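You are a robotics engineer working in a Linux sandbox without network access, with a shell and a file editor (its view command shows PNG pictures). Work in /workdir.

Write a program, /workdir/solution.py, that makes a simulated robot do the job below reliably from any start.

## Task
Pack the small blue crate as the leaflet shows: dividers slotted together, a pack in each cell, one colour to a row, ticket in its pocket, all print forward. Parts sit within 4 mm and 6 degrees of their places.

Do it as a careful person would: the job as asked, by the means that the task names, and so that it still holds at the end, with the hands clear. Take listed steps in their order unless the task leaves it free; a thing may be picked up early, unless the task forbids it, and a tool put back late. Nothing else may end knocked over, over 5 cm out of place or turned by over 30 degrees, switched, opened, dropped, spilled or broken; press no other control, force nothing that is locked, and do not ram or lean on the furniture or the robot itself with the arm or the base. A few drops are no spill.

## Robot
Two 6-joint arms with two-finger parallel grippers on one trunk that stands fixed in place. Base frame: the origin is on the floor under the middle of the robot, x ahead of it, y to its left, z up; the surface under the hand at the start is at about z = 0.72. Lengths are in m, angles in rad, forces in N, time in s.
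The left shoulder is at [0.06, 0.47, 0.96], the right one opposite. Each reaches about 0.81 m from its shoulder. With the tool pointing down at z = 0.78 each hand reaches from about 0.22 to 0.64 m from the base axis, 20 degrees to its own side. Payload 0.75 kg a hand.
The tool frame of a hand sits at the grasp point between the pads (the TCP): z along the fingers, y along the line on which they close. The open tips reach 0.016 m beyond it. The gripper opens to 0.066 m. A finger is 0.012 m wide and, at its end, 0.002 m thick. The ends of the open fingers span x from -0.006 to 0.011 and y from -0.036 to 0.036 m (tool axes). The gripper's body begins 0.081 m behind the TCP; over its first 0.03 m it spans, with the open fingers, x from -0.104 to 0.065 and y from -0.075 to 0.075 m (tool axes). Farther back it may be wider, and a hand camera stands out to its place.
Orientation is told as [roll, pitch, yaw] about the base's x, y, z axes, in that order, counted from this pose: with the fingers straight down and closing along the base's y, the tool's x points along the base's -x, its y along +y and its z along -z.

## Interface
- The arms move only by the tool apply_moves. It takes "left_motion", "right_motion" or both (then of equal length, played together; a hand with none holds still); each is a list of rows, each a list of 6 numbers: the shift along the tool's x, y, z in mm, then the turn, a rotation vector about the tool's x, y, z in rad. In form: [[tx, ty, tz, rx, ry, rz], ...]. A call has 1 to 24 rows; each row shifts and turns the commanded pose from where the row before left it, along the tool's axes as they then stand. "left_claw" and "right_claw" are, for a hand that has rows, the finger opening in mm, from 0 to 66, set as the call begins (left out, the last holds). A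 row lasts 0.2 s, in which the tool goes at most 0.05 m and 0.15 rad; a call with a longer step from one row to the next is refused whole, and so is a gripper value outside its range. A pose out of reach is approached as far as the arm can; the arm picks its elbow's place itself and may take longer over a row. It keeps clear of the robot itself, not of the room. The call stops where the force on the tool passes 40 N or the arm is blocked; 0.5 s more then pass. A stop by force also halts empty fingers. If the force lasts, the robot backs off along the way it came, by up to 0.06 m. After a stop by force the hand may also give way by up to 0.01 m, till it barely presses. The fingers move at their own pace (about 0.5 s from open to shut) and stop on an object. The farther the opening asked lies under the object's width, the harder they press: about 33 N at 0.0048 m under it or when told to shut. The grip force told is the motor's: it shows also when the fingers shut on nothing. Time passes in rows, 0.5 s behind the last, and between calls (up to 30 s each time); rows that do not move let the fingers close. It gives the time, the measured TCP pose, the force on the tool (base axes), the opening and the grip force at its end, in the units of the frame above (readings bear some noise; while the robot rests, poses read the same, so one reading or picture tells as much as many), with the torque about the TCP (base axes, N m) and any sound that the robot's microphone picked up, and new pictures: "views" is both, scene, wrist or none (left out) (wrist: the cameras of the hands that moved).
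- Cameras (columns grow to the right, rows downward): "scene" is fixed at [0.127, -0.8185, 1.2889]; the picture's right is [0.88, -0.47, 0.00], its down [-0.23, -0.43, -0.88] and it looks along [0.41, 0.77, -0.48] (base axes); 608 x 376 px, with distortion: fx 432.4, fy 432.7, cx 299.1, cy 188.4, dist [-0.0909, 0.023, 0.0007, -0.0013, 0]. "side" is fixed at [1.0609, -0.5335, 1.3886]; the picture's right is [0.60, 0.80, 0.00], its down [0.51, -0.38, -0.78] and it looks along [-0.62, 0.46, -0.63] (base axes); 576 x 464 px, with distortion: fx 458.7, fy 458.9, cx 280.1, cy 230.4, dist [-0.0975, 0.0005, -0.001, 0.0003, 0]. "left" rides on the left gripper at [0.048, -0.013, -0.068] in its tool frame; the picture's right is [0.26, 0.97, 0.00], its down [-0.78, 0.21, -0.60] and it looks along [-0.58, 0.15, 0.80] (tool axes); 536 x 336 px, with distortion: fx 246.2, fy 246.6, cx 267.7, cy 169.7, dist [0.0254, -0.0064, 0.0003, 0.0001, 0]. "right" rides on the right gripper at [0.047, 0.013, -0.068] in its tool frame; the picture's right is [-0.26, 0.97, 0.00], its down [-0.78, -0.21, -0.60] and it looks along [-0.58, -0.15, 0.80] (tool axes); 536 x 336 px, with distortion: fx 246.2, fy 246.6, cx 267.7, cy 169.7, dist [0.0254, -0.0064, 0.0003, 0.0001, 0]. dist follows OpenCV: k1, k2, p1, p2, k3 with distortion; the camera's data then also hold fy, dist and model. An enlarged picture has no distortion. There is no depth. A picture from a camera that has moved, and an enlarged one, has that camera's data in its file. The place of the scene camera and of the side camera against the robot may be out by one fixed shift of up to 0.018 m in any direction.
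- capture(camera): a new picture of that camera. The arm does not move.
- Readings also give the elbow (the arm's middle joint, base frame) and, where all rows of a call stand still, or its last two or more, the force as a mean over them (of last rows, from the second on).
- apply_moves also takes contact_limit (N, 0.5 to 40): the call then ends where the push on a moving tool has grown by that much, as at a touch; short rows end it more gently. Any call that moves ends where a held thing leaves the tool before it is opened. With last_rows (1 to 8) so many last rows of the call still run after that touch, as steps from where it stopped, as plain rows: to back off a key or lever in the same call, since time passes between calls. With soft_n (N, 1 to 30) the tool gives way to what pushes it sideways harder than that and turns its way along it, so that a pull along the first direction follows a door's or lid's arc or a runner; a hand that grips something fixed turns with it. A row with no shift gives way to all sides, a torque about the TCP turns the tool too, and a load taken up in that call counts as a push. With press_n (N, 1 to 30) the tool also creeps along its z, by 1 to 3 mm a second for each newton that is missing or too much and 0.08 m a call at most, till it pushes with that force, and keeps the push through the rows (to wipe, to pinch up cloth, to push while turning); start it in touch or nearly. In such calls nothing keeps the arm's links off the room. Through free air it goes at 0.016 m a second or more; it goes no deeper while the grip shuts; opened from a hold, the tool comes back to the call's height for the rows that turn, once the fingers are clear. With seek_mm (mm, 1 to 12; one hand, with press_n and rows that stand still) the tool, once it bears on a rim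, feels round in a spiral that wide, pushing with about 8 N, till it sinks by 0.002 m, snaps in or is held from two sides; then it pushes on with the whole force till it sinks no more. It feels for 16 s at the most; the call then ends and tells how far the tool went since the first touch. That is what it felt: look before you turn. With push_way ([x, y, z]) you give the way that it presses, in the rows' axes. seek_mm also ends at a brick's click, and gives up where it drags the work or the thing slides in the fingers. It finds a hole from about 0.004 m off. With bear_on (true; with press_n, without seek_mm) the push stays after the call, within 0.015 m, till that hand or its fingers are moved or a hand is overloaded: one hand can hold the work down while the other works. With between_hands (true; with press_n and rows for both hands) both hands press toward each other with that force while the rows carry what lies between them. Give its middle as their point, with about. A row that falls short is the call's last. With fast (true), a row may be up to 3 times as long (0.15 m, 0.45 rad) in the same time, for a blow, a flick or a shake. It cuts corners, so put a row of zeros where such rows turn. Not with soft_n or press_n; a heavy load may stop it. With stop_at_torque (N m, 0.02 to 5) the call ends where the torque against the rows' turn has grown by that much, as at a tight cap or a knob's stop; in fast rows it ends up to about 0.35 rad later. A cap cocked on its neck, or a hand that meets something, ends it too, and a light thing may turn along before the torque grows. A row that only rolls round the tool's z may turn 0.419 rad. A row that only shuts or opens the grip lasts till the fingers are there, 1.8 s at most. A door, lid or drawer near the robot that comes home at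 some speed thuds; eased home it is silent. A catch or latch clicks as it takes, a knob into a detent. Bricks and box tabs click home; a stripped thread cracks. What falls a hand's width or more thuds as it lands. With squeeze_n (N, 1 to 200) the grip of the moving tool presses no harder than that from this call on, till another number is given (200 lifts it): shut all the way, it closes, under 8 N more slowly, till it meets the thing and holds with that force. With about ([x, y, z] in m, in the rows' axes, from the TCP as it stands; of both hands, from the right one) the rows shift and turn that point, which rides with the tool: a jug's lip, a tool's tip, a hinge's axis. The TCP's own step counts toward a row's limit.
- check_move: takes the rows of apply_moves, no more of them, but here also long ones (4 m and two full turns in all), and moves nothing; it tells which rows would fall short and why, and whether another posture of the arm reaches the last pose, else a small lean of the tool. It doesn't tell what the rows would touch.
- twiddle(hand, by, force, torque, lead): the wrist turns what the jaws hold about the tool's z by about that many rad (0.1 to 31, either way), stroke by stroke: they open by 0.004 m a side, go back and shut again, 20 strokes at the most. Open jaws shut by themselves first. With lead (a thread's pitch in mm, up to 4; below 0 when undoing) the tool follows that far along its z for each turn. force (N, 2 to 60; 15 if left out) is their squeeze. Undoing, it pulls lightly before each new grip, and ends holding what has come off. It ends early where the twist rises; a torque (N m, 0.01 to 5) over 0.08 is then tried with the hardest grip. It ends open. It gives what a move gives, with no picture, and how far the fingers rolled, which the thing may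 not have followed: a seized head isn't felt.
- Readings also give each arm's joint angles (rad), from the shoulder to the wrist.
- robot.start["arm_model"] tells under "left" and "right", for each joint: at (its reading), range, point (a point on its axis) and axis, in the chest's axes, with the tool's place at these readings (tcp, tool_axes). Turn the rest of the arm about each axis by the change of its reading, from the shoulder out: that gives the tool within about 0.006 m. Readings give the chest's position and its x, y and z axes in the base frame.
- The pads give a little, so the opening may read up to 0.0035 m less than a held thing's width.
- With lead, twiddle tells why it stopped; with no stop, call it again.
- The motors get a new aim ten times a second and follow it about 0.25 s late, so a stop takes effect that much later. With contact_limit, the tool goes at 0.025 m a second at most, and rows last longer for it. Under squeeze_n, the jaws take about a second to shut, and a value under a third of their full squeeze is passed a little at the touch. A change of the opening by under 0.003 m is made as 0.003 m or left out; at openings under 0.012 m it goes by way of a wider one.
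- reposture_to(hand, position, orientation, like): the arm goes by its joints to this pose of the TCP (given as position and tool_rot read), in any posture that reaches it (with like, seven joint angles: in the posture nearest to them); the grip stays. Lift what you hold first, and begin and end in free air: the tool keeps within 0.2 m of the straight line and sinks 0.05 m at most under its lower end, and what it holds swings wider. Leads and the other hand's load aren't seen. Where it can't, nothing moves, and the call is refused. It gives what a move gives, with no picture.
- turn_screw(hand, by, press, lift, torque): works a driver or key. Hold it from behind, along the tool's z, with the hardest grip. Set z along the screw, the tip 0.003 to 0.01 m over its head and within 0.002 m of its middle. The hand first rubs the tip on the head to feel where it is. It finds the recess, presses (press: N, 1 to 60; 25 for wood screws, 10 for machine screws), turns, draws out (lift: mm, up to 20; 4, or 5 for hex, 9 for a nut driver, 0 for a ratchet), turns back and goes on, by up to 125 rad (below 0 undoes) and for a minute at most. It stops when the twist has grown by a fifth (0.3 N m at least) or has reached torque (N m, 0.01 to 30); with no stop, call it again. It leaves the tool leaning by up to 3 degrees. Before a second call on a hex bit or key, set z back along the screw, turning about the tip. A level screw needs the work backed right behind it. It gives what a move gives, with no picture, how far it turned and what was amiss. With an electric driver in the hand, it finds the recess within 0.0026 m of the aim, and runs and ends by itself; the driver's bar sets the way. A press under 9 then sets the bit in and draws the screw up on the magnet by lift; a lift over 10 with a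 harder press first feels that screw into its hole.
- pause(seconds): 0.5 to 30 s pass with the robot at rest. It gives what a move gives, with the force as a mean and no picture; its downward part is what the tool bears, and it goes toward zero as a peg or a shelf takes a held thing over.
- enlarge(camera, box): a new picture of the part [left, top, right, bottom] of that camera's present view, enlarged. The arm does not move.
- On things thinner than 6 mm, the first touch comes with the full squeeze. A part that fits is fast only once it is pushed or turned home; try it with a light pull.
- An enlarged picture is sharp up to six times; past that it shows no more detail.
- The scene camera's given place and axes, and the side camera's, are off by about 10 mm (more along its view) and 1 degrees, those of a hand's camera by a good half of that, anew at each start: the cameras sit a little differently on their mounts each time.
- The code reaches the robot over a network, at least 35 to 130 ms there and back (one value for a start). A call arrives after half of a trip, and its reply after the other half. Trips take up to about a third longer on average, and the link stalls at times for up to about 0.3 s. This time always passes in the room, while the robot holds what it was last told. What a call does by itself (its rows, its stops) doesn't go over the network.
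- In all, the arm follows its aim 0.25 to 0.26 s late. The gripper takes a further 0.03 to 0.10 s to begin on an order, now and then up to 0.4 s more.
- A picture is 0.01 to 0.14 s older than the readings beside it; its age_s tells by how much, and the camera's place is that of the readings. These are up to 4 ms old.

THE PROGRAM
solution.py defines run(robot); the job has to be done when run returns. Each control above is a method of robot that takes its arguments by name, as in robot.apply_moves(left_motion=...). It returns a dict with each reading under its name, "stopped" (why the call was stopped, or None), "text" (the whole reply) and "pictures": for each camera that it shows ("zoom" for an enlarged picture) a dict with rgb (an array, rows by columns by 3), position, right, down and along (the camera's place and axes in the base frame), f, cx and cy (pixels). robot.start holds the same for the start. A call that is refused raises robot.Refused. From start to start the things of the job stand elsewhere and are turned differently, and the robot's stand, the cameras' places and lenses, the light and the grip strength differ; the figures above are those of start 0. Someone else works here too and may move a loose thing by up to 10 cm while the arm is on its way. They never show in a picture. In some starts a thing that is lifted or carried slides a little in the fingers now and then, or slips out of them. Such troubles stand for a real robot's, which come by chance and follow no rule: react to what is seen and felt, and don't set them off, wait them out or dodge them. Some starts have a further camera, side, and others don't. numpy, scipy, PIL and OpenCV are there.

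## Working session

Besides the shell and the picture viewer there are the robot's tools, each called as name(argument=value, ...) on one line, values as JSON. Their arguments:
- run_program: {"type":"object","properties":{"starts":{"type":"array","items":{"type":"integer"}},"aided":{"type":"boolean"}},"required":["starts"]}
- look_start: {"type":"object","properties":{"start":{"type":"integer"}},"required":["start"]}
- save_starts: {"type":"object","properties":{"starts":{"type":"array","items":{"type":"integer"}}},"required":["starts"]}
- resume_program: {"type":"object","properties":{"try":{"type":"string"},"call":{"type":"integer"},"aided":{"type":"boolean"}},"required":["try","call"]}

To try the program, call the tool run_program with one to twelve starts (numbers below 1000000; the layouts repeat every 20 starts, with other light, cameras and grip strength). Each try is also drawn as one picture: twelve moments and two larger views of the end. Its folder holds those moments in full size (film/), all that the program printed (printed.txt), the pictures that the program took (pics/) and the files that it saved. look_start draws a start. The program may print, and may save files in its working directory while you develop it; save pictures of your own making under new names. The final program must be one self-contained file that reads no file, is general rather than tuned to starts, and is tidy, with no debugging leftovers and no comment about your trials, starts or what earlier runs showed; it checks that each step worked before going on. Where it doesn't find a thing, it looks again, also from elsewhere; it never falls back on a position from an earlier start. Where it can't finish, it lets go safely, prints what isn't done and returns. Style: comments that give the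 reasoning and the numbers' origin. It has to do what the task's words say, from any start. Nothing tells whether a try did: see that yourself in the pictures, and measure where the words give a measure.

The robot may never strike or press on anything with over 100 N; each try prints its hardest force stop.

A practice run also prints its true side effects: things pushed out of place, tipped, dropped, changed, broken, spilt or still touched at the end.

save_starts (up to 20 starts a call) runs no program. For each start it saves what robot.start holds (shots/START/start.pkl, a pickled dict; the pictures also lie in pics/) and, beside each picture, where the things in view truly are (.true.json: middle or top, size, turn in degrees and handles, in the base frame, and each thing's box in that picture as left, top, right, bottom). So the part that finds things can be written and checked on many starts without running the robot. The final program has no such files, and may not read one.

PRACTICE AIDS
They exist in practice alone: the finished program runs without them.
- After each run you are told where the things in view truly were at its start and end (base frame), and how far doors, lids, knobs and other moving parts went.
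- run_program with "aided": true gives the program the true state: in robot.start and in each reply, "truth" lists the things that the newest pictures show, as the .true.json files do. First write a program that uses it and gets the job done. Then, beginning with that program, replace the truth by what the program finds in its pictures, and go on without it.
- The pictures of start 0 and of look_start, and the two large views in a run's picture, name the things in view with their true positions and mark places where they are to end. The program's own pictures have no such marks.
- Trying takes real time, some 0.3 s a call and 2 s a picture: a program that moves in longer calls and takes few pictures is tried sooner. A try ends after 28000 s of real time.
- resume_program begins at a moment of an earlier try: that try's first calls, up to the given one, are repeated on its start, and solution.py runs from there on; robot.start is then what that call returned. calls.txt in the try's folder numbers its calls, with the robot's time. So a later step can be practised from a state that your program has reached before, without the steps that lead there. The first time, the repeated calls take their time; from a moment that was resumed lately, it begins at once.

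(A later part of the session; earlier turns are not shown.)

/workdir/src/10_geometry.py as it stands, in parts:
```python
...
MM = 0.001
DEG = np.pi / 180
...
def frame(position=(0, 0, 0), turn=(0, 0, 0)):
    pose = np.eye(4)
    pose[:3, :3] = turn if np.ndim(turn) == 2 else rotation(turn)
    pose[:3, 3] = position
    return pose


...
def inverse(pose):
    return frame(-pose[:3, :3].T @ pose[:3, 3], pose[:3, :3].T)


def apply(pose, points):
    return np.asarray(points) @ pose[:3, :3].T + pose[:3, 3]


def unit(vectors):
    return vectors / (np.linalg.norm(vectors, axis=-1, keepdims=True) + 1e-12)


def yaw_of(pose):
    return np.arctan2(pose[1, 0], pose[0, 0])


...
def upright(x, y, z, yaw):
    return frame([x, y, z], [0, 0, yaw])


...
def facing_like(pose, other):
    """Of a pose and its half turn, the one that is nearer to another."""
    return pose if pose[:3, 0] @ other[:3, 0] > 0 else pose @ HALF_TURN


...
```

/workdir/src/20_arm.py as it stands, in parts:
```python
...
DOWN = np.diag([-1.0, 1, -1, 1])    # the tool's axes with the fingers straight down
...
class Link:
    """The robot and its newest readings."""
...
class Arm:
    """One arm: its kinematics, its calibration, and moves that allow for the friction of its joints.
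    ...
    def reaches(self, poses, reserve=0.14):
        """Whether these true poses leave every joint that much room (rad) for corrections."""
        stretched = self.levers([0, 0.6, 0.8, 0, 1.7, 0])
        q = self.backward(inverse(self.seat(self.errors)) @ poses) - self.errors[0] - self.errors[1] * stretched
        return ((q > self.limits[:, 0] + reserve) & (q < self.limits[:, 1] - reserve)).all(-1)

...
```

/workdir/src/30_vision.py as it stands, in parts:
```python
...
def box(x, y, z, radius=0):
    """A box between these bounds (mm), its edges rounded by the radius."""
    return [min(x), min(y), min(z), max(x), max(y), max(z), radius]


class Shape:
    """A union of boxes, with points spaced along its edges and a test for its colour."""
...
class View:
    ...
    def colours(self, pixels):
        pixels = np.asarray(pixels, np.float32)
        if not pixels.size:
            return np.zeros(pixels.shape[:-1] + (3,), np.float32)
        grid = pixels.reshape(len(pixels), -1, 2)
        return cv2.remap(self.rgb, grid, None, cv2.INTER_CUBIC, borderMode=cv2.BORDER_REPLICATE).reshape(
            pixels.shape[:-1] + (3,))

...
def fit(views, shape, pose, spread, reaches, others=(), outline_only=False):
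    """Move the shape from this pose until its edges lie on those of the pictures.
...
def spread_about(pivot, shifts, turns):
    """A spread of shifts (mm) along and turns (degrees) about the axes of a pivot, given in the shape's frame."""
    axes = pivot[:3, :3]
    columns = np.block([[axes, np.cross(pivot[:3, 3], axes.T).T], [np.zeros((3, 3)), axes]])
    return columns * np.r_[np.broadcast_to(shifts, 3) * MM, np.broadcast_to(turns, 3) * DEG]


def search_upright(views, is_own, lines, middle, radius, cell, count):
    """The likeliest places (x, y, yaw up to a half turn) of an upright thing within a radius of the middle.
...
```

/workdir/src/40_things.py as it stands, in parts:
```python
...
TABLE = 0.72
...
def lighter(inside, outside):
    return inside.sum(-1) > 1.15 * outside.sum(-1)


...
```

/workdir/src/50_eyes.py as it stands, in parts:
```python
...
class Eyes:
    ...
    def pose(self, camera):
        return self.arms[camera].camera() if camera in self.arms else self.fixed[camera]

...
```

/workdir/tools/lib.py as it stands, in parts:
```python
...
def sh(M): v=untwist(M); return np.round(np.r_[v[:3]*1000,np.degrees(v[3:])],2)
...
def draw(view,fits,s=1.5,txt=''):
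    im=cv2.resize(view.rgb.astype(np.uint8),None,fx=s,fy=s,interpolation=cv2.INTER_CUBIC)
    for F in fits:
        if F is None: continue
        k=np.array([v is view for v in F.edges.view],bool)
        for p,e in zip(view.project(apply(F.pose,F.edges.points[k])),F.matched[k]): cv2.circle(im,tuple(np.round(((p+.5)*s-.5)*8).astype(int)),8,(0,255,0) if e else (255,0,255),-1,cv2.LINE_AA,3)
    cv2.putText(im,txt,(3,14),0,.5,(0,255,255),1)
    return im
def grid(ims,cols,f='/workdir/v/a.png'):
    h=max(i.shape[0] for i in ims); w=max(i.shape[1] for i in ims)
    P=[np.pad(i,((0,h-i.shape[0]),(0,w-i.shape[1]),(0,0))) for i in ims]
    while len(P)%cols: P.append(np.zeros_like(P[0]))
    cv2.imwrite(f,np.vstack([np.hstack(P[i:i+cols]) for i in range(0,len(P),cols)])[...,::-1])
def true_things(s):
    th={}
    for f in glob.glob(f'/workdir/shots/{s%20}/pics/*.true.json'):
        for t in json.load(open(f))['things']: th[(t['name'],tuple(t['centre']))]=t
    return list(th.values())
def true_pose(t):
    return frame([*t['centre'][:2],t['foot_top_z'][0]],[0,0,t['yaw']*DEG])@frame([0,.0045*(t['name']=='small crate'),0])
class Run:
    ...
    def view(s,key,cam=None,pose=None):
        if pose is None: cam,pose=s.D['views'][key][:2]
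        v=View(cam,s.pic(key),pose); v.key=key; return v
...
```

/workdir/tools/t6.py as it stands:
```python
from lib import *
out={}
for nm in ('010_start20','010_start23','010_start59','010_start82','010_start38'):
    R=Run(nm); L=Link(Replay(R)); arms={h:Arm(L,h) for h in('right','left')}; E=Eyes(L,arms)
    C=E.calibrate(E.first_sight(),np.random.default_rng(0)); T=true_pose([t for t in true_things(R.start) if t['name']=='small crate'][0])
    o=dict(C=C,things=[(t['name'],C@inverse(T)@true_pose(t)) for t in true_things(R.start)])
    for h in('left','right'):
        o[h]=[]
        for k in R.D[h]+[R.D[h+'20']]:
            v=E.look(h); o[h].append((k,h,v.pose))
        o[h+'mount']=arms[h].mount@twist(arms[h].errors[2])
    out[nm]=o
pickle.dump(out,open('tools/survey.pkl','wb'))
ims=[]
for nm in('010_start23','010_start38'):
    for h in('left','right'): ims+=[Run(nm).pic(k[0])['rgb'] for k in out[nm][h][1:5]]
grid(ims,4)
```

```bash
cd /workdir && python - <<'E'
import sys; sys.path.insert(0,'tools')
from lib import *
S=pickle.load(open('tools/survey.pkl','rb'))
for nm,o in list(S.items())[:2]:
    R=Run(nm)
    for k in o['left']: print(k[0],sh(k[2]),sh(R.D['views'][k[0]][1]))
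    print([(n,sh(p)[[0,1,2,5]]) for n,p in o['things']][:8])
E
```

```text
(52, 'left') [ 501.38  100.04 1149.46   92.13 -133.36   16.46] [ 341.02  326.29 1097.38   86.43  111.95   31.03]
(54, 'left') [ 501.38  100.04 1149.46   92.13 -133.36   16.46] [ 342.28  167.39 1096.92   88.97  115.97   46.05]
(56, 'left') [ 501.38  100.04 1149.46   92.13 -133.36   16.46] [ 449.07  244.6  1101.16   92.67  120.04   32.86]
(58, 'left') [ 501.38  100.04 1149.46   92.13 -133.36   16.46] [ 484.14  371.2  1092.95  142.18   18.27   -0.96]
(60, 'left') [ 501.38  100.04 1149.46   92.13 -133.36   16.46] [ 480.16  253.03 1101.63  148.25   19.57    0.73]
(62, 'left') [ 501.38  100.04 1149.46   92.13 -133.36   16.46] [ 480.52  253.41 1102.32  148.2    19.06    0.73]
[('small crate', array([ 524.97, -101.44,  720.  ,  -92.16])), ('long divider', array([ 510.89, -312.25,  730.  ,    7.84])), ('short divider', array([ 521.68, -391.28,  730.  ,    7.84])), ('long divider', array([ 515.79, -351.26,  730.  ,    7.84])), ('short divider', array([ 526.57, -431.29,  730.  ,    7.84])), ('order ticket', array([ 532.46, -471.31,  730.  ,    7.84])), ('garlic pack', array([434.43, 248.96, 726.  , -78.16])), ('garlic pack', array([535.2 , 162.69, 726.  , -76.16]))]
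(52, 'left') [ 478.81  201.9  1120.13  102.3  -129.11   17.74] [ 376.94  476.99 1090.9    86.72  112.77   31.63]
(54, 'left') [ 478.81  201.9  1120.13  102.3  -129.11   17.74] [ 378.2   321.32 1092.86   89.91  115.76   47.12]
(56, 'left') [ 478.81  201.9  1120.13  102.3  -129.11   17.74] [ 488.45  398.73 1094.05   93.45  120.     33.68]
(58, 'left') [ 478.81  201.9  1120.13  102.3  -129.11   17.74] [ 524.91  517.09 1093.1   142.21   17.59    0.29]
(60, 'left') [ 478.81  201.9  1120.13  102.3  -129.11   17.74] [ 524.72  398.65 1093.41  148.81   18.85    1.27]
(62, 'left') [ 478.81  201.9  1120.13  102.3  -129.11   17.74] [ 524.78  398.17 1094.58  148.52   18.78    1.37]
[('small crate', array([557.24,  45.7 , 720.  , -83.11])), ('long divider', array([ 525.36, -177.79,  730.  ,    4.89])), ('short divider', array([ 531.21, -257.8 ,  730.  ,    4.89])), ('long divider', array([ 528.28, -217.79,  730.  ,    4.89])), ('short divider', array([ 535.14, -296.81,  730.  ,    4.89])), ('order ticket', array([ 538.06, -337.81,  730.  ,    4.89])), ('garlic pack', array([481.42, 400.29, 726.  , -73.11])), ('garlic pack', array([588.28, 323.1 , 726.  , -72.11]))]
```

```bash
cd /workdir && sed -i 's/v=E.look(h); o\[h\].append((k,h,v.pose))/L.readings.update(R.calls[k[0]-2][3]); o[h].append((k,h,arms[h].camera())); o[k]=(arms[h].tool(),arms[h].opening())/' tools/t6.py && python tools/t6.py && python tools/u1.py
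```

```text
010_start20 chi front [119  51  39] | chi top [235  94  80] | gar front [58 82 48] | gar top [108 175 106] | sal front [143 113  35] | sal top [255 235 112]
010_start23 garlic pack [ 2.56  1.93  1.61 -0.29  0.08 -0.29] 0.84 283
010_start23 garlic pack [ 3.    3.24  1.74  0.31 -0.35  0.52] 0.85 371
010_start23 garlic pack [ 0.   -0.22  0.01 -0.22 -0.01 -0.04] 0.57 24
010_start23 salted pack [ 1.93  1.25  1.72  0.09 -0.42  0.39] 0.85 283
010_start23 salted pack [-1.06  2.03  1.56 -0.57 -0.05  0.23] 0.64 196
010_start23 salted pack [ 3.28  1.47  0.98 -0.49 -0.39  0.46] 0.81 197
010_start23 chilli pack [ 3.65  0.61  2.36 -0.6  -0.1   0.56] 0.81 173
010_start23 chilli pack [ 3.22  3.01  1.72  0.07 -0.04  0.5 ] 0.73 335
010_start23 chilli pack [ 2.7   1.89  1.43  0.96 -0.05  0.26] 0.81 349
010_start23 chi front [104  49  40] | chi top [197  80  69] | gar front [51 74 44] | gar top [ 89 147  90] | sal front [126 103  29] | sal top [234 205  87]
010_start59 chi front [117  57  43] | chi top [217 129 120] | gar front [56 85 50] | gar top [135 202 140] | sal front [144 117  42] | sal top [219 216 152]
010_start82 chi front [112  58  48] | chi top [222  95  82] | gar front [55 82 44] | gar top [106 175 108] | sal front [143 115  30] | sal top [247 230 119]
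010_start38 chi front [121  50  43] | chi top [225  96  88] | gar front [56 88 60] | gar top [108 178 117] | sal front [151 122  43] | sal top [244 232 132]
```

View /workdir/v/a.png

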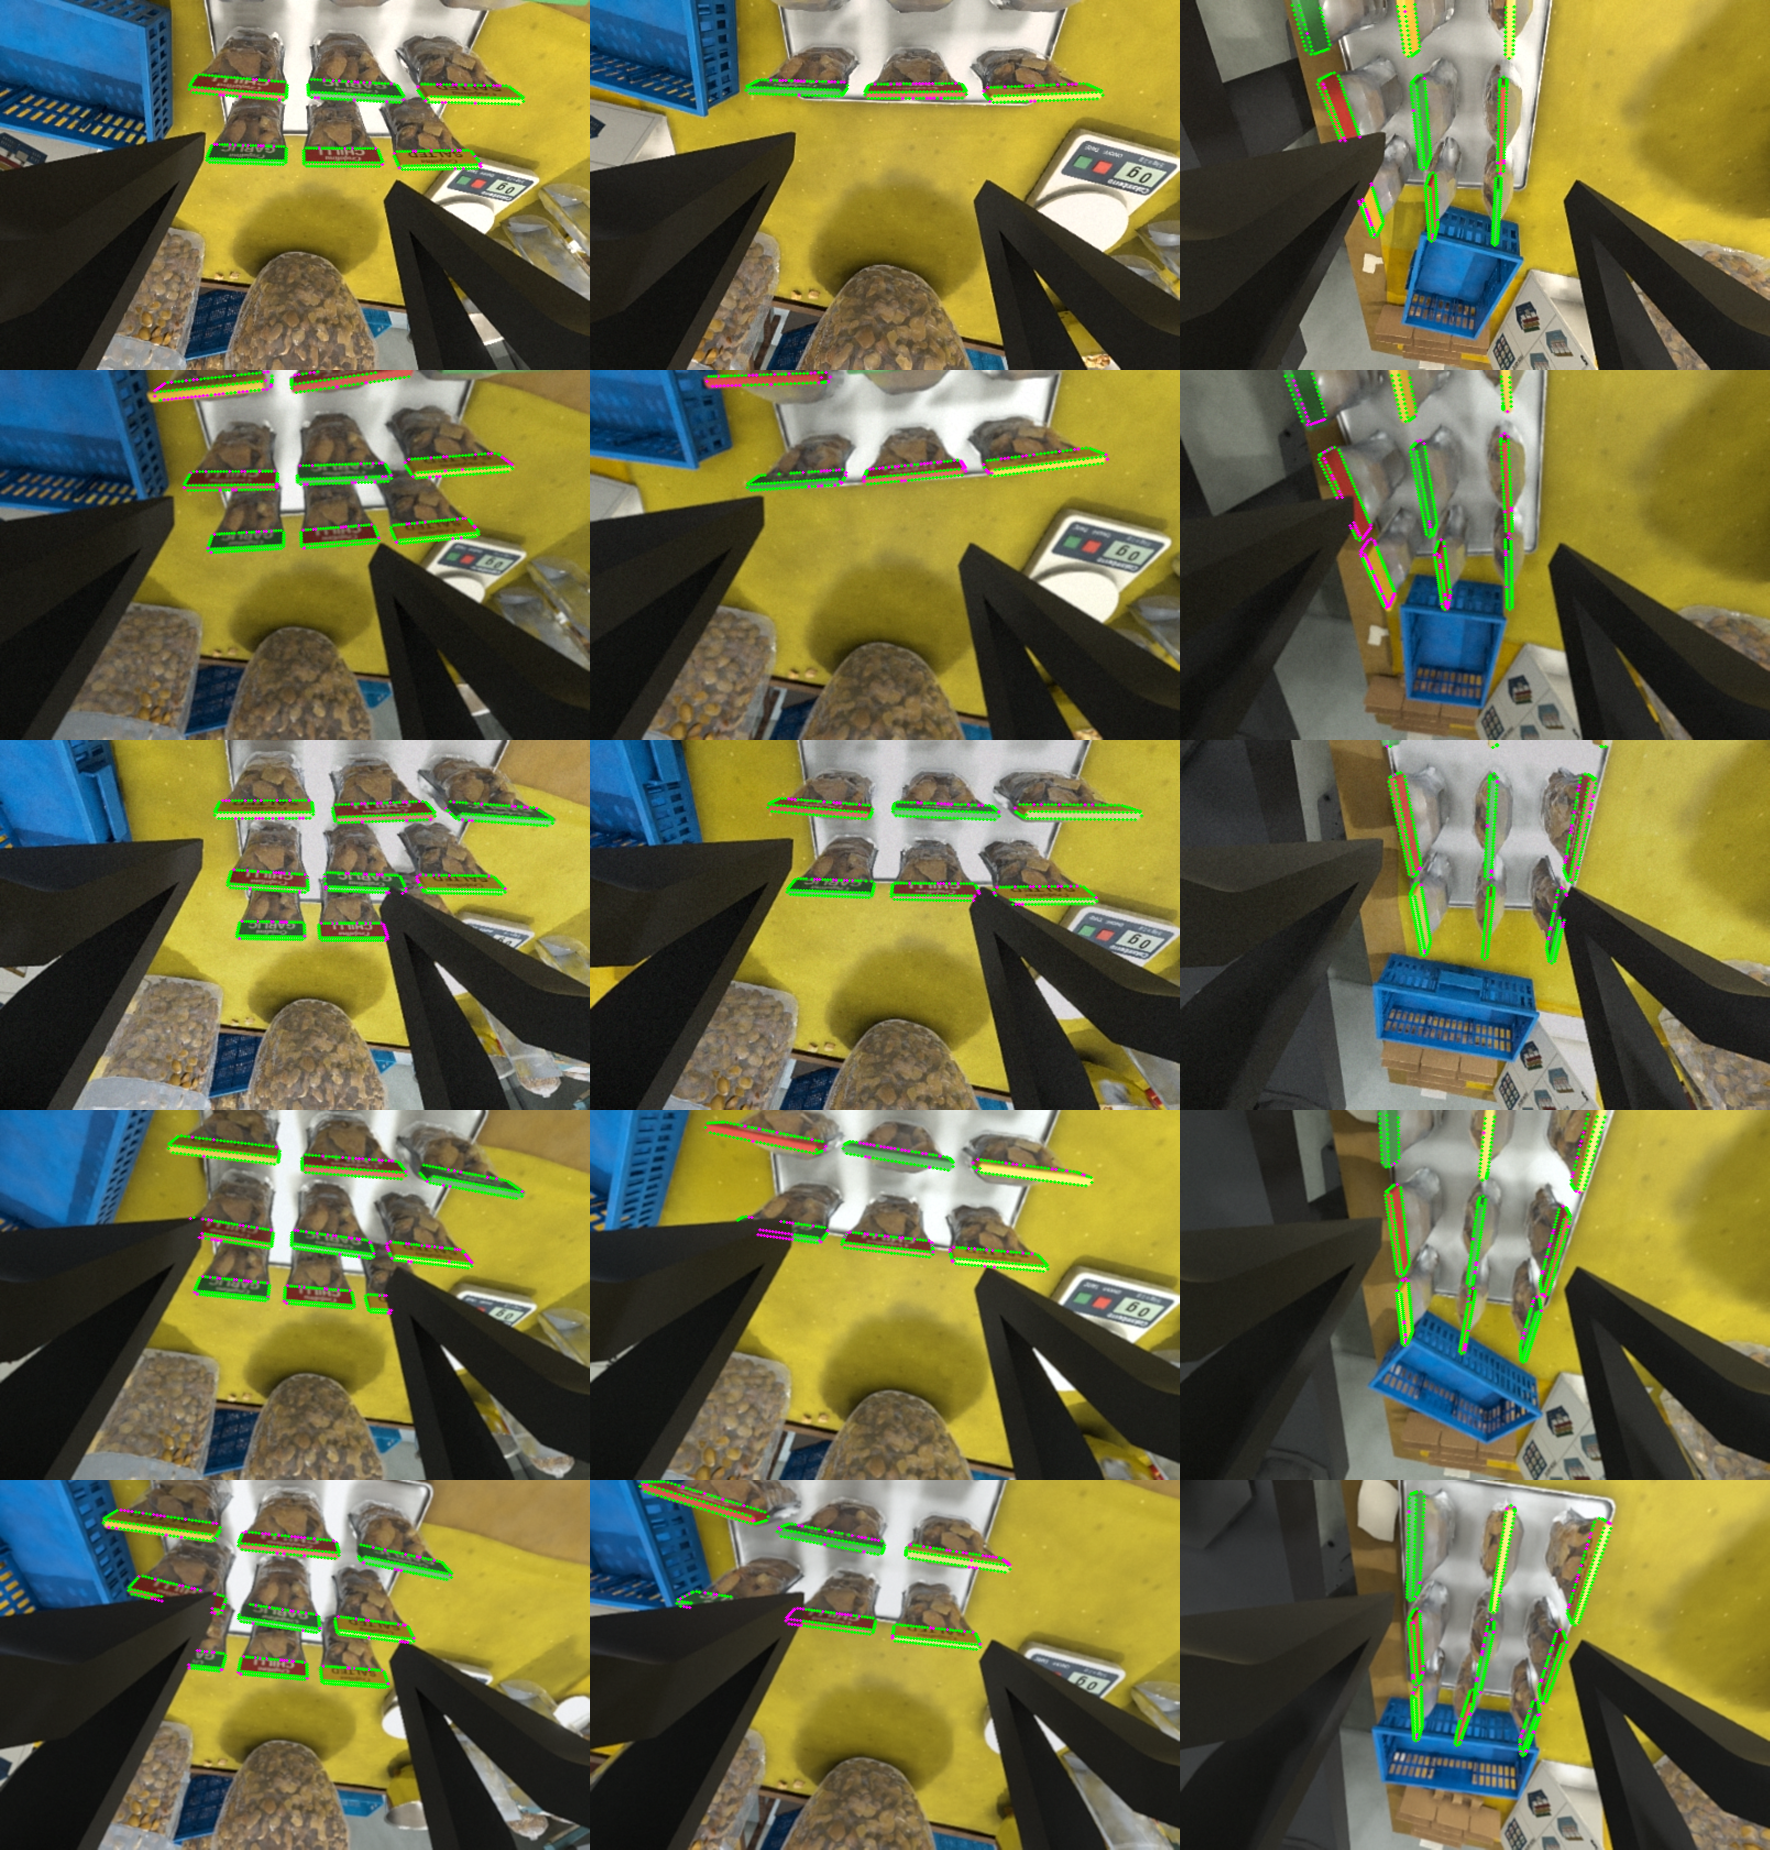

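```bash
cd /workdir && cat >> src/40_things.py <<'E'


def edge_test(hues, saturations):
    """A test like crate_edge for a thing whose hue (degrees) and saturation lie between these bounds."""
    def is_own(colours):
        red, green, blue = np.moveaxis(colours, -1, 0)
        hue = np.arctan2(np.sqrt(3) * (green - blue), 2 * red - green - blue) / DEG
        saturation = 1 - colours.min(-1) / np.maximum(colours.max(-1), 1)
        return (hue >= hues[0]) & (hue <= hues[1]) & (saturation >= saturations[0]) & (saturation <= saturations[1])

    return lambda inside, outside, outline, _: is_own(inside) & (outline | (is_own(outside) & lighter(inside, outside)))


def slotted(half, slot, whole, split):
    """The boxes of a divider: one level is whole, the other is split by two slots."""
    tabs = (-half, -slot - 2), (2 - slot, slot - 2), (slot + 2, half)
    return [box((-half, half), (-1.5, 1.5), whole)] + [box(tab, (-1.5, 1.5), split) for tab in tabs]


class Kind:
    """A kind of part. Its origin is under its middle, x along it, and its print faces -y.

    shape is what the cameras measure, solid is all of it, and bite is how far below its top the TCP grips it.
    """

    def __init__(self, name, boxes, is_own, bite, homes, body=()):
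        self.name, self.bite, self.is_pack = name, bite * MM, bool(body)
        self.shape, self.solid = Shape(boxes, is_own, 3), Shape([*boxes, *body])
        self.half, self.half_thickness, self.height = self.shape.boxes[:, 3:6].max(0)
        self.homes = [upright(x * MM, y * MM, z * MM, yaw * DEG) for x, y, z, yaw in homes]


def pack_kind(name, hues, saturations, row):
    """The clear bag shows no steady edges, so a pack is measured by its header card."""
    return Kind(name, [box((-43.5, 43.5), (-3, 3), (108, 136), 1.5)], edge_test(hues, saturations), 9,
                [(x, row, 5, 0) for x in (0, -92, 92)],
                [box((-38, 38), (-21, 21), (0, 70)), box((-39, 39), (-12, 12), (70, 92))])


CARDBOARD = edge_test((15, 44), (0.2, 0.9))
LONG = Kind("long divider", slotted(137, 46, (0, 35), (35, 70)), CARDBOARD, 12, [(0, y, 5, 0) for y in (-25.5, 25.5)])
SHORT = Kind("short divider", slotted(75.5, 25.5, (35, 70), (0, 35)), CARDBOARD, 9, [(x, 0, 5, 90) for x in (-46, 46)])
GREEN = pack_kind("green pack", (80, 165), (0.15, 1), 51)
YELLOW = pack_kind("yellow pack", (36, 64), (0.2, 1), 0)
RED = pack_kind("red pack", (-20, 20), (0.28, 1), -51)
TICKET = Kind("ticket", [box((-34, 34), (-1, 1), (0, 72))], edge_test((-180, 180), (0, 0.25)), 0, [(0, -87.5, 32, 0)])
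KINDS = [LONG, SHORT, GREEN, YELLOW, RED, TICKET]       # in the leaflet's order
E
cat > tools/u2.py <<'E'
from lib import *
S=pickle.load(open('tools/survey.pkl','rb'))
NM={'long divider':LONG,'short divider':SHORT,'garlic pack':GREEN,'salted pack':YELLOW,'chilli pack':RED,'order ticket':TICKET}
ims=[]
for nm,o in S.items():
    R=Run(nm); views=[R.view(*k) for k in o['right'][:5]]
    th=[(NM[n],p) for n,p in o['things'] if n in NM]
    fits=[]; print(nm)
    for k in (LONG,SHORT,TICKET):
        t=time.time()
        lines=[(.73+k.height,q,k.half_thickness,2*k.half) for q in(1,3)]
        c=search_upright(views,k.shape.is_own,lines,o['C'][:2,3]+[0,-.3],.3,3*MM,5)
        T=[p for kk,p in th if kk is k]
        print(' ',k.name,round(time.time()-t,1),[min((sh(inverse(p)@facing_like(upright(x,y,.73,a),p))[[0,1,5]].round() for p in T),key=lambda v:np.hypot(v[0]/4,v[1])) for x,y,a in c])
        for p in T:
            F=fit(views,k.shape,p,spread_about(frame([0,0,.07]),3,1),(6,3,2),[(kk.solid,q) for kk,q in th if q is not p]); fits.append(F)
            print('     ',sh(inverse(p@frame([0,0,.07]))@F.pose@frame([0,0,.07])),round(F.share,2),F.count)
    ims+=[draw(views[i],fits,1.1) for i in(0,3,4)]
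grid(ims,3)
E
python tools/u2.py
```

```text
010_start20
  long divider 0.9 [array([ 6., -3., -0.]), array([27., -3., -0.]), array([-21., -42.,  -0.]), array([ 49., -42.,  -0.]), array([  3., -42.,  -0.])]
      [-2.72 -0.64 -0.9   0.11  0.19 -0.38] 0.74 826
      [-2.5  -1.37 -1.01 -0.11 -0.03 -0.32] 0.79 1043
  short divider 0.4 [array([ 3., -2., -1.]), array([42., 38.,  1.]), array([24., 38.,  1.]), array([-19.,  38.,  -1.]), array([-2.,  0., -1.])]
      [-3.02 -1.23 -0.58  0.13 -0.04 -0.26] 0.77 699
      [-2.59 -0.9  -0.25 -0.16 -0.07 -0.19] 0.76 631
  ticket 0.3 [array([209.,  33.,  83.]), array([-5., -2., -3.]), array([129.,  47.,  83.]), array([178.,  49.,  83.]), array([251.,  51.,  -8.])]
      [-3.37 -2.18  0.36  1.16 -0.14 -0.01] 0.78 333
010_start23
  long divider 1.0 [array([-7.,  0.,  0.]), array([26.,  0.,  0.]), array([62.,  0.,  0.]), array([ 25., -42.,   0.]), array([-11., -42.,   0.])]
      [ 0.82 -0.92  0.56  0.15  0.13  0.18] 0.77 644
      [ 0.98 -0.65  0.47  0.02  0.03  0.17] 0.84 1000
  short divider 0.5 [array([-10.,  -2.,  -0.]), array([-2., -2.,  2.]), array([22., -1., -0.]), array([30., 40., -0.]), array([30., 79., -0.])]
      [ 1.79 -0.6   0.63  0.16  0.01  0.18] 0.83 758
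      [ 1.48 -1.3   0.74 -0.13 -0.02  0.28] 0.79 790
  ticket 0.3 [array([216.,  14.,  81.]), array([ 1., -1., -5.]), array([116.,  80.,  76.]), array([139.,  57.,  86.]), array([166., -39.,  -5.])]
      [ 2.32 -1.9   0.58  1.17 -0.02  0.36] 0.87 315
010_start59
  long divider 0.9 [array([-4., -0., -0.]), array([62., -1., -0.]), array([ -9., -42.,   2.]), array([ 24., -41.,   2.]), array([-42., -43.,   2.])]
      [-0.58 -0.64 -0.44  0.17 -0.13 -0.1 ] 0.74 709
      [-0.51 -0.69 -0.29  0.18 -0.03 -0.06] 0.81 957
  short divider 0.5 [array([-8., -1., -1.]), array([-6., -2.,  2.]), array([-4., 40., -1.]), array([56., 40., -1.]), array([31., 77., -1.])]
      [-0.29 -0.64 -0.28  0.13  0.02 -0.  ] 0.79 699
      [-0.3  -0.72 -0.14  0.11 -0.02 -0.04] 0.79 723
  ticket 0.3 [array([230., -15., -87.]), array([-7., -2.,  2.]), array([231., -42., -87.]), array([141.,  11., -87.]), array([191., 111.,  12.])]
      [-0.11 -1.19  0.03  1.43 -0.15 -0.06] 0.76 328
010_start82
  long divider 0.7 [array([ 8.,  1., -1.]), array([-35., -38.,  -1.]), array([2., 1., 1.]), array([  5., -38.,  -1.]), array([-53., -38.,  -1.])]
      [2.5  0.   0.49 0.32 0.23 0.17] 0.76 869
      [ 2.6   0.56  1.31  0.1  -0.24  0.16] 0.82 1182
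  short divider 0.3 [array([ 2.,  2., -0.]), array([45., 40., -0.]), array([-31.,  40.,  -0.]), array([23., 41., -0.]), array([ 5., 41., -0.])]
      [ 2.82  0.12  1.01 -0.1   0.05  0.14] 0.8 801
      [ 3.2   0.62  0.46  0.08 -0.1  -0.02] 0.8 749
  ticket 0.2 [array([228.,  21.,  82.]), array([127.,  32.,  82.]), array([ 6., -0.,  1.]), array([187., 156.,  16.]), array([184., -26., -17.])]
      [ 3.36 -0.29  0.84  1.73 -0.15  0.09] 0.65 262
010_start38
  long divider 0.6 [array([-2.,  1.,  0.]), array([-5.,  0.,  1.]), array([-27., -38.,   0.]), array([ 15., -38.,   0.]), array([ -6., -80.,   1.])]
      [4.   1.14 0.29 0.16 0.07 0.59] 0.76 991
      [4.9  0.89 0.69 0.07 0.06 0.55] 0.81 1163
  short divider 0.4 [array([43., 42.,  1.]), array([-33.,  41.,   1.]), array([-36.,  80.,   3.]), array([41., 81., -2.]), array([2., 3., 1.])]
      [ 4.5   1.61  0.6  -0.05  0.02  0.6 ] 0.77 670
      [ 5.38  1.58  0.5  -0.15  0.21  0.53] 0.76 541
  ticket 0.3 [array([203., 267., -77.]), array([142., 122., -77.]), array([174., 215.,  27.]), array([243., 110., -77.]), array([226., 186., -72.])]
      [5.8  0.71 0.58 1.53 0.27 0.53] 0.75 224
```

View /workdir/v/a.png

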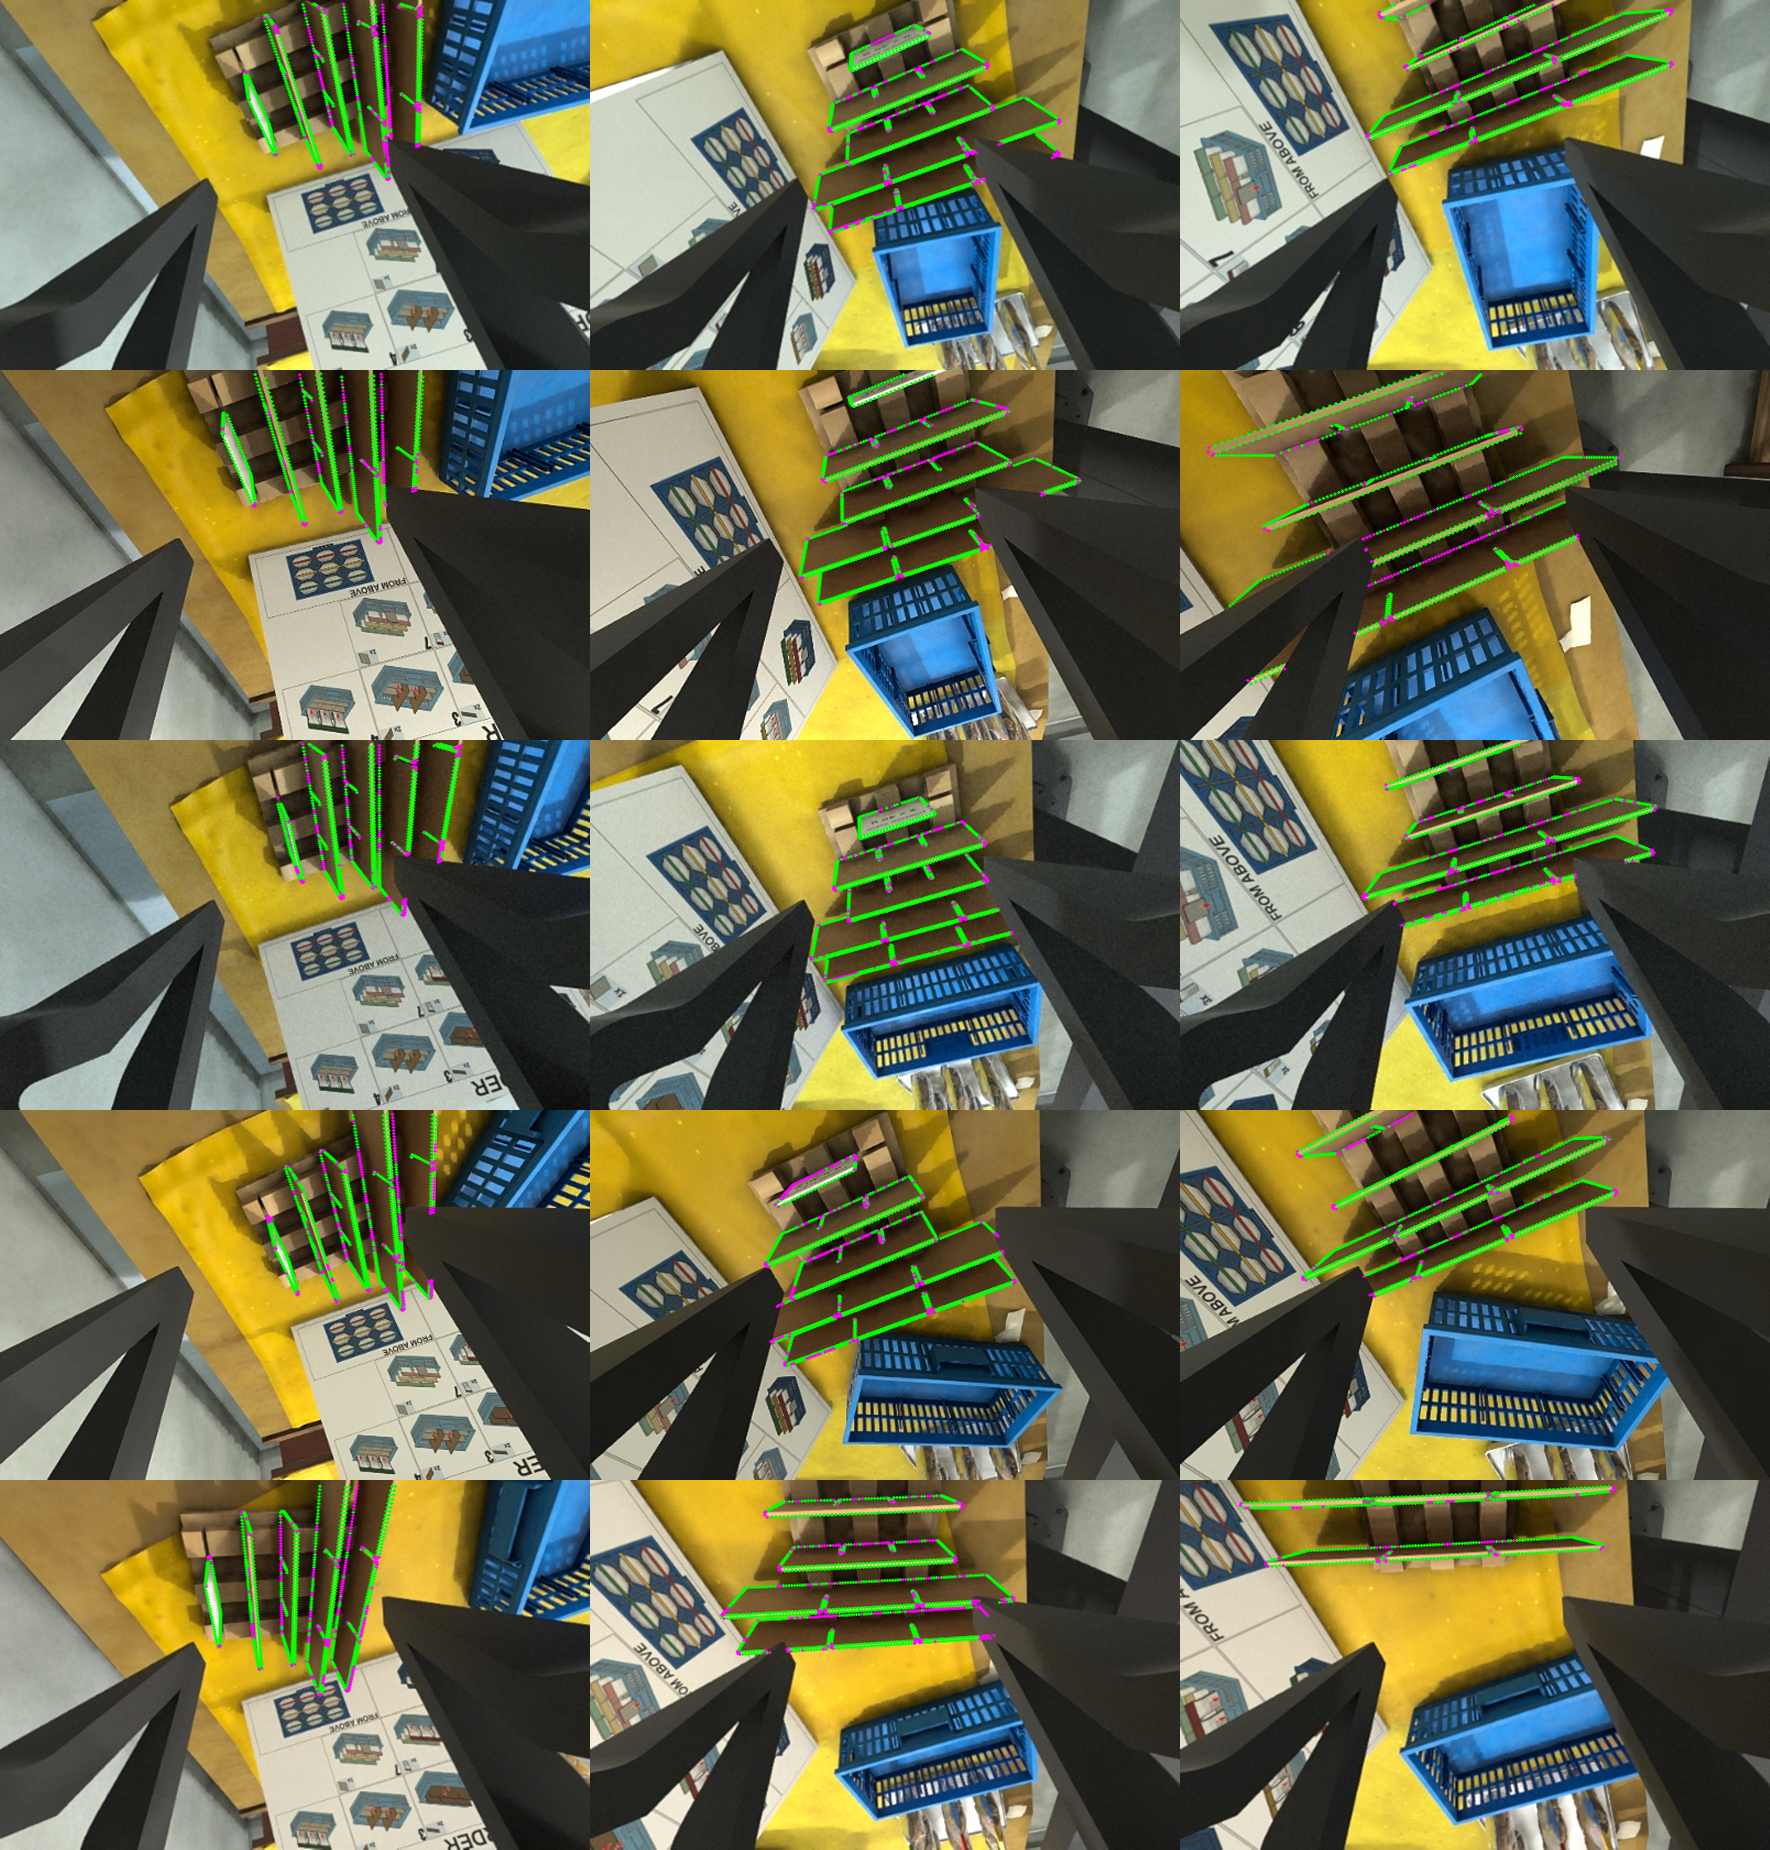

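```bash
cd /workdir && cat > tools/u3.py <<'E'
from lib import *
NM={'long divider':LONG,'short divider':SHORT,'garlic pack':GREEN,'salted pack':YELLOW,'chilli pack':RED,'order ticket':TICKET}
def grips(k,tm):
    out=[]
    for f,t in itertools.product((0,np.pi),[t for t in(-28,-15,0,15,30,45) if t<=(tm if k.is_pack else 30)]):
        for o in((0,) if k is SHORT else (0,np.sign(t)*(.02 if k is TICKET else .025))):
            out.append(upright(0,0,k.height-k.bite,f)@DOWN@frame([o,0,0],[0,-t*DEG,0]))
    return np.array(out)
def ok(arm,poses,G,res=.1):
    up=poses.copy(); up[...,2,3]=.88
    return arm.reaches(poses[...,None,:,:]@G,res)&arm.reaches(up[...,None,:,:]@G,res/2)
for s in range(20):
    rb=types.SimpleNamespace(start=pickle.load(open(f'shots/{s}/start.pkl','rb'))); L=Link(rb); A={h:Arm(L,h) for h in('right','left')}
    TT=true_things(s); th=[(NM[t['name']],true_pose(t)) for t in TT if t['name'] in NM]; C=true_pose([t for t in TT if t['name']=='small crate'][0]); tray=true_pose([t for t in TT if 'tray' in t['name']][0])
    longs=[p for k,p in th if k is LONG]
    line=f'{s:2d} C{sh(C)[[0,1,5]].round()} n{len(th)}'
    if not longs: print(line); continue
    a=apply(tray,[0,-.17,0])[:2]; b=apply(longs[0],[-.15,0,0])[:2]; n=unit((a-b)[::-1]*[1,-1])
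    def free(P,crate):
        q=apply(inverse(tray),P); f=((P[...,:2]-a)@n>0.005)&~((abs(q[...,0])<.17)&(abs(q[...,1])<.135))
        if crate is None:
            for p in longs: q=apply(inverse(p),P); f&=~((abs(q[...,0])<.15)&(abs(q[...,1])<.03))
        else: q=apply(inverse(crate),P); f&=~((abs(q[...,0])<.16)&(abs(q[...,1])<.105))
        return f
    D=np.array(list(itertools.product(np.arange(-.12,.05,.01),np.arange(-.08,.081,.01),np.arange(-90,91,10)*DEG))); cost=np.hypot(np.hypot(D[:,0],D[:,1]),D[:,2]*.1); D=D[np.argsort(cost)]
    CS=np.array([upright(C[0,3]+x,C[1,3]+y,TABLE,yaw_of(C)+w) for x,y,w in D])
    out=np.array([[x,y,0,1] for x in np.linspace(-.142,.142,9) for y in(-.08,0,.08)]); fr=free((CS@out.T).transpose(0,2,1)[...,:3],None).all(1); fr[0]=True; CS=CS[fr]; D=D[fr]
    for tm in(30,45):
        good=np.ones(len(CS),bool); use={}
        for k in KINDS:
            G=grips(k,tm)
            for j,h in enumerate(k.homes):
                u={hh:ok(A[hh],CS@h,G) for hh in A}; use[k,j]=u
                good&=(u['right']|u['left']).any(1) if k.is_pack else (u['right']&np.all([ok(A['right'],p,G) for kk,p in th if kk is k],0)).any(1)
        i=good.argmax(); G=grips(RED,tm)
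        SP=np.array([upright(x,y,TABLE,w*DEG) for x in np.arange(.2,.6,.015) for y in np.arange(-.3,.35,.015) for w in range(0,180,15)])
        SP=SP[free((SP@np.array([[x,y,0,1] for x in(-.043,0,.043) for y in(-.021,.021)]).T).transpose(0,2,1)[...,:3],CS[i]).all(1)]
        ul,ur=ok(A['left'],SP,G),ok(A['right'],SP,G)
        src=[ok(A['left'],p,G) for k,p in th if k.is_pack]
        worst=min(9999 if (u['left']&g).any() else ((ul&g).any(1)&(ur&u['right']).any(1)).sum() for g in src for (k,j),uu in use.items() if k.is_pack for u in[{hh:uu[hh][i] for hh in uu}])
        line+=f" | {tm}: {(D[i]/[MM,MM,DEG]).round() if good.any() else 'NONE'} "+''.join('-RLB'[u['right'][i].any()+2*u['left'][i].any()] for (k,j),u in use.items())+f" spots {worst} Rtray {sum(ok(A['right'],p,G).any() for k,p in th if k.is_pack)}"
    print(line)
print(A['left'].limits.T,A['left'].hand,A['left'].upper,A['left'].fore,A['left'].crank)
E
python tools/u3.py
```

```text
 0 C[530. -99. -92.] n14 | 30: [-50.  10.  10.] RRRRRLRRBRRBRB spots 0 Rtray 0 | 45: [-20.  -0.  10.] RRRRRLRRBRBBRR spots 0 Rtray 0
 1 C[ 420. -102.   -9.] n14 | 30: [-0. -0.  0.] RRBRRBRRRRRRRR spots 13 Rtray 0 | 45: [-0. -0.  0.] RRBRBBRRBRRRRR spots 36 Rtray 1
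 2 C[426. -71. -25.] n14 | 30: [ 20. -20.  30.] RRBRRBRRRRRRRR spots 47 Rtray 0 | 45: [-0. -0.  0.] BBBRBLLBBRBBRR spots 0 Rtray 1
 3 C[557.  46. -83.] n14 | 30: NONE L-L-----L-LL-B spots 0 Rtray 0 | 45: NONE L-L--L-LL-LLBB spots 0 Rtray 0
 4 C[ 432. -103.  -86.] n14 | 30: [-0. -0.  0.] BRRRRBRRBRBBRB spots 0 Rtray 1 | 45: [-0. -0.  0.] BRRRRBRBBRBBRB spots 0 Rtray 1
 5 C[ 471. -197.    4.] n14 | 30: [-0. -0.  0.] RRRRRRRRRRRRRR spots 9 Rtray 1 | 45: [-0. -0.  0.] RRRRRRRRRRRRRR spots 27 Rtray 2
 6 C[417.  -9. -86.] n14 | 30: [-30. -40.   0.] BBBRBBRBBRBBRB spots 46 Rtray 0 | 45: [-30. -40.   0.] BBBRBBRBBBBBBB spots 46 Rtray 0
 7 C[ 413. -112.   18.] n14 | 30: [-0. -0.  0.] RRBRRRRRRRRRRR spots 43 Rtray 1 | 45: [-0. -0.  0.] RRBRRRRRRRRRRR spots 43 Rtray 2
 8 C[ 474. -100.  -89.] n14 | 30: [-0. -0. 10.] RRRRRLRRBRRBRB spots 0 Rtray 1 | 45: [-0. -0.  0.] RRRRRBRRBRBBRB spots 6 Rtray 1
 9 C[ 380. -150.  166.] n14 | 30: [-0. -0.  0.] RRRRRRRRRRRRBB spots 18 Rtray 2 | 45: [-0. -0.  0.] RRRRRRRRRBBRBB spots 22 Rtray 2
10 C[380.  29.  16.] n14 | 30: [-10. -10. -10.] BBBBLBLBBLBBRR spots 34 Rtray 0 | 45: [-10. -10. -10.] BBBBBBLBBBBBBR spots 9999 Rtray 0
11 C[473.  41. -82.] n14 | 30: NONE BLLRLL-LLRBLBB spots 0 Rtray 0 | 45: NONE BLLRLLRBLBBLBB spots 0 Rtray 0
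12 C[ 348.  -30. -174.] n14 | 30: [-0. -0.  0.] BBBBRRRBRBBBBB spots 0 Rtray 0 | 45: [-0. -0.  0.] BBBBRRRBBBBBBB spots 0 Rtray 1
13 C[ 419.  -91. -163.] n14 | 30: [-0. -0.  0.] RRRBRRRRRRRRRB spots 0 Rtray 0 | 45: [-0. -0.  0.] RRRBRRRRRRRRRB spots 1 Rtray 0
14 C[407. -53. -85.] n14 | 30: [ -0. -10.   0.] BBBRRBRBBRBBRB spots 55 Rtray 0 | 45: [ -0. -10.   0.] BBBRBBRBBRBBBB spots 68 Rtray 2
15 C[446. -64. 177.] n14 | 30: [-10. -10.  10.] RRRBRRRRRRRRBB spots 0 Rtray 0 | 45: [-0. -0.  0.] BRRBRRRRRBBRBB spots 0 Rtray 1
16 C[365.  -9. -83.] n14 | 30: [-0. -0.  0.] BBBRBLRBBBBBBB spots 0 Rtray 0 | 45: [-0. -0.  0.] BBBRBBBBBBBBBB spots 0 Rtray 0
17 C[ 365. -128.   -7.] n14 | 30: [-0. -0.  0.] RRBRRBRRRRRRRR spots 113 Rtray 1 | 45: [-0. -0.  0.] RRBRBBRRBRRRRR spots 162 Rtray 2
18 C[408.  33.   8.] n14 | 30: [ 10. -60.  70.] BBRBBBBBRBRRLR spots 3 Rtray 0 | 45: [ 40. -60. -20.] BBBRLBLBBRBBRR spots 0 Rtray 0
19 C[ 424.   10. -177.] n14 | 30: [ -0. -30.  10.] BRBBRRRRRRBLBB spots 0 Rtray 0 | 45: [ -0. -20.  10.] BRBBRRRBRBBBBB spots 0 Rtray 0
[[-3.   -1.77  0.46 -1.5   0.25 -3.  ]
 [ 3.    1.17  3.06  1.5   2.15  3.  ]] 0.19971144183546424 0.3058339091729365 0.30001703284980336 0.19583301241106876
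```

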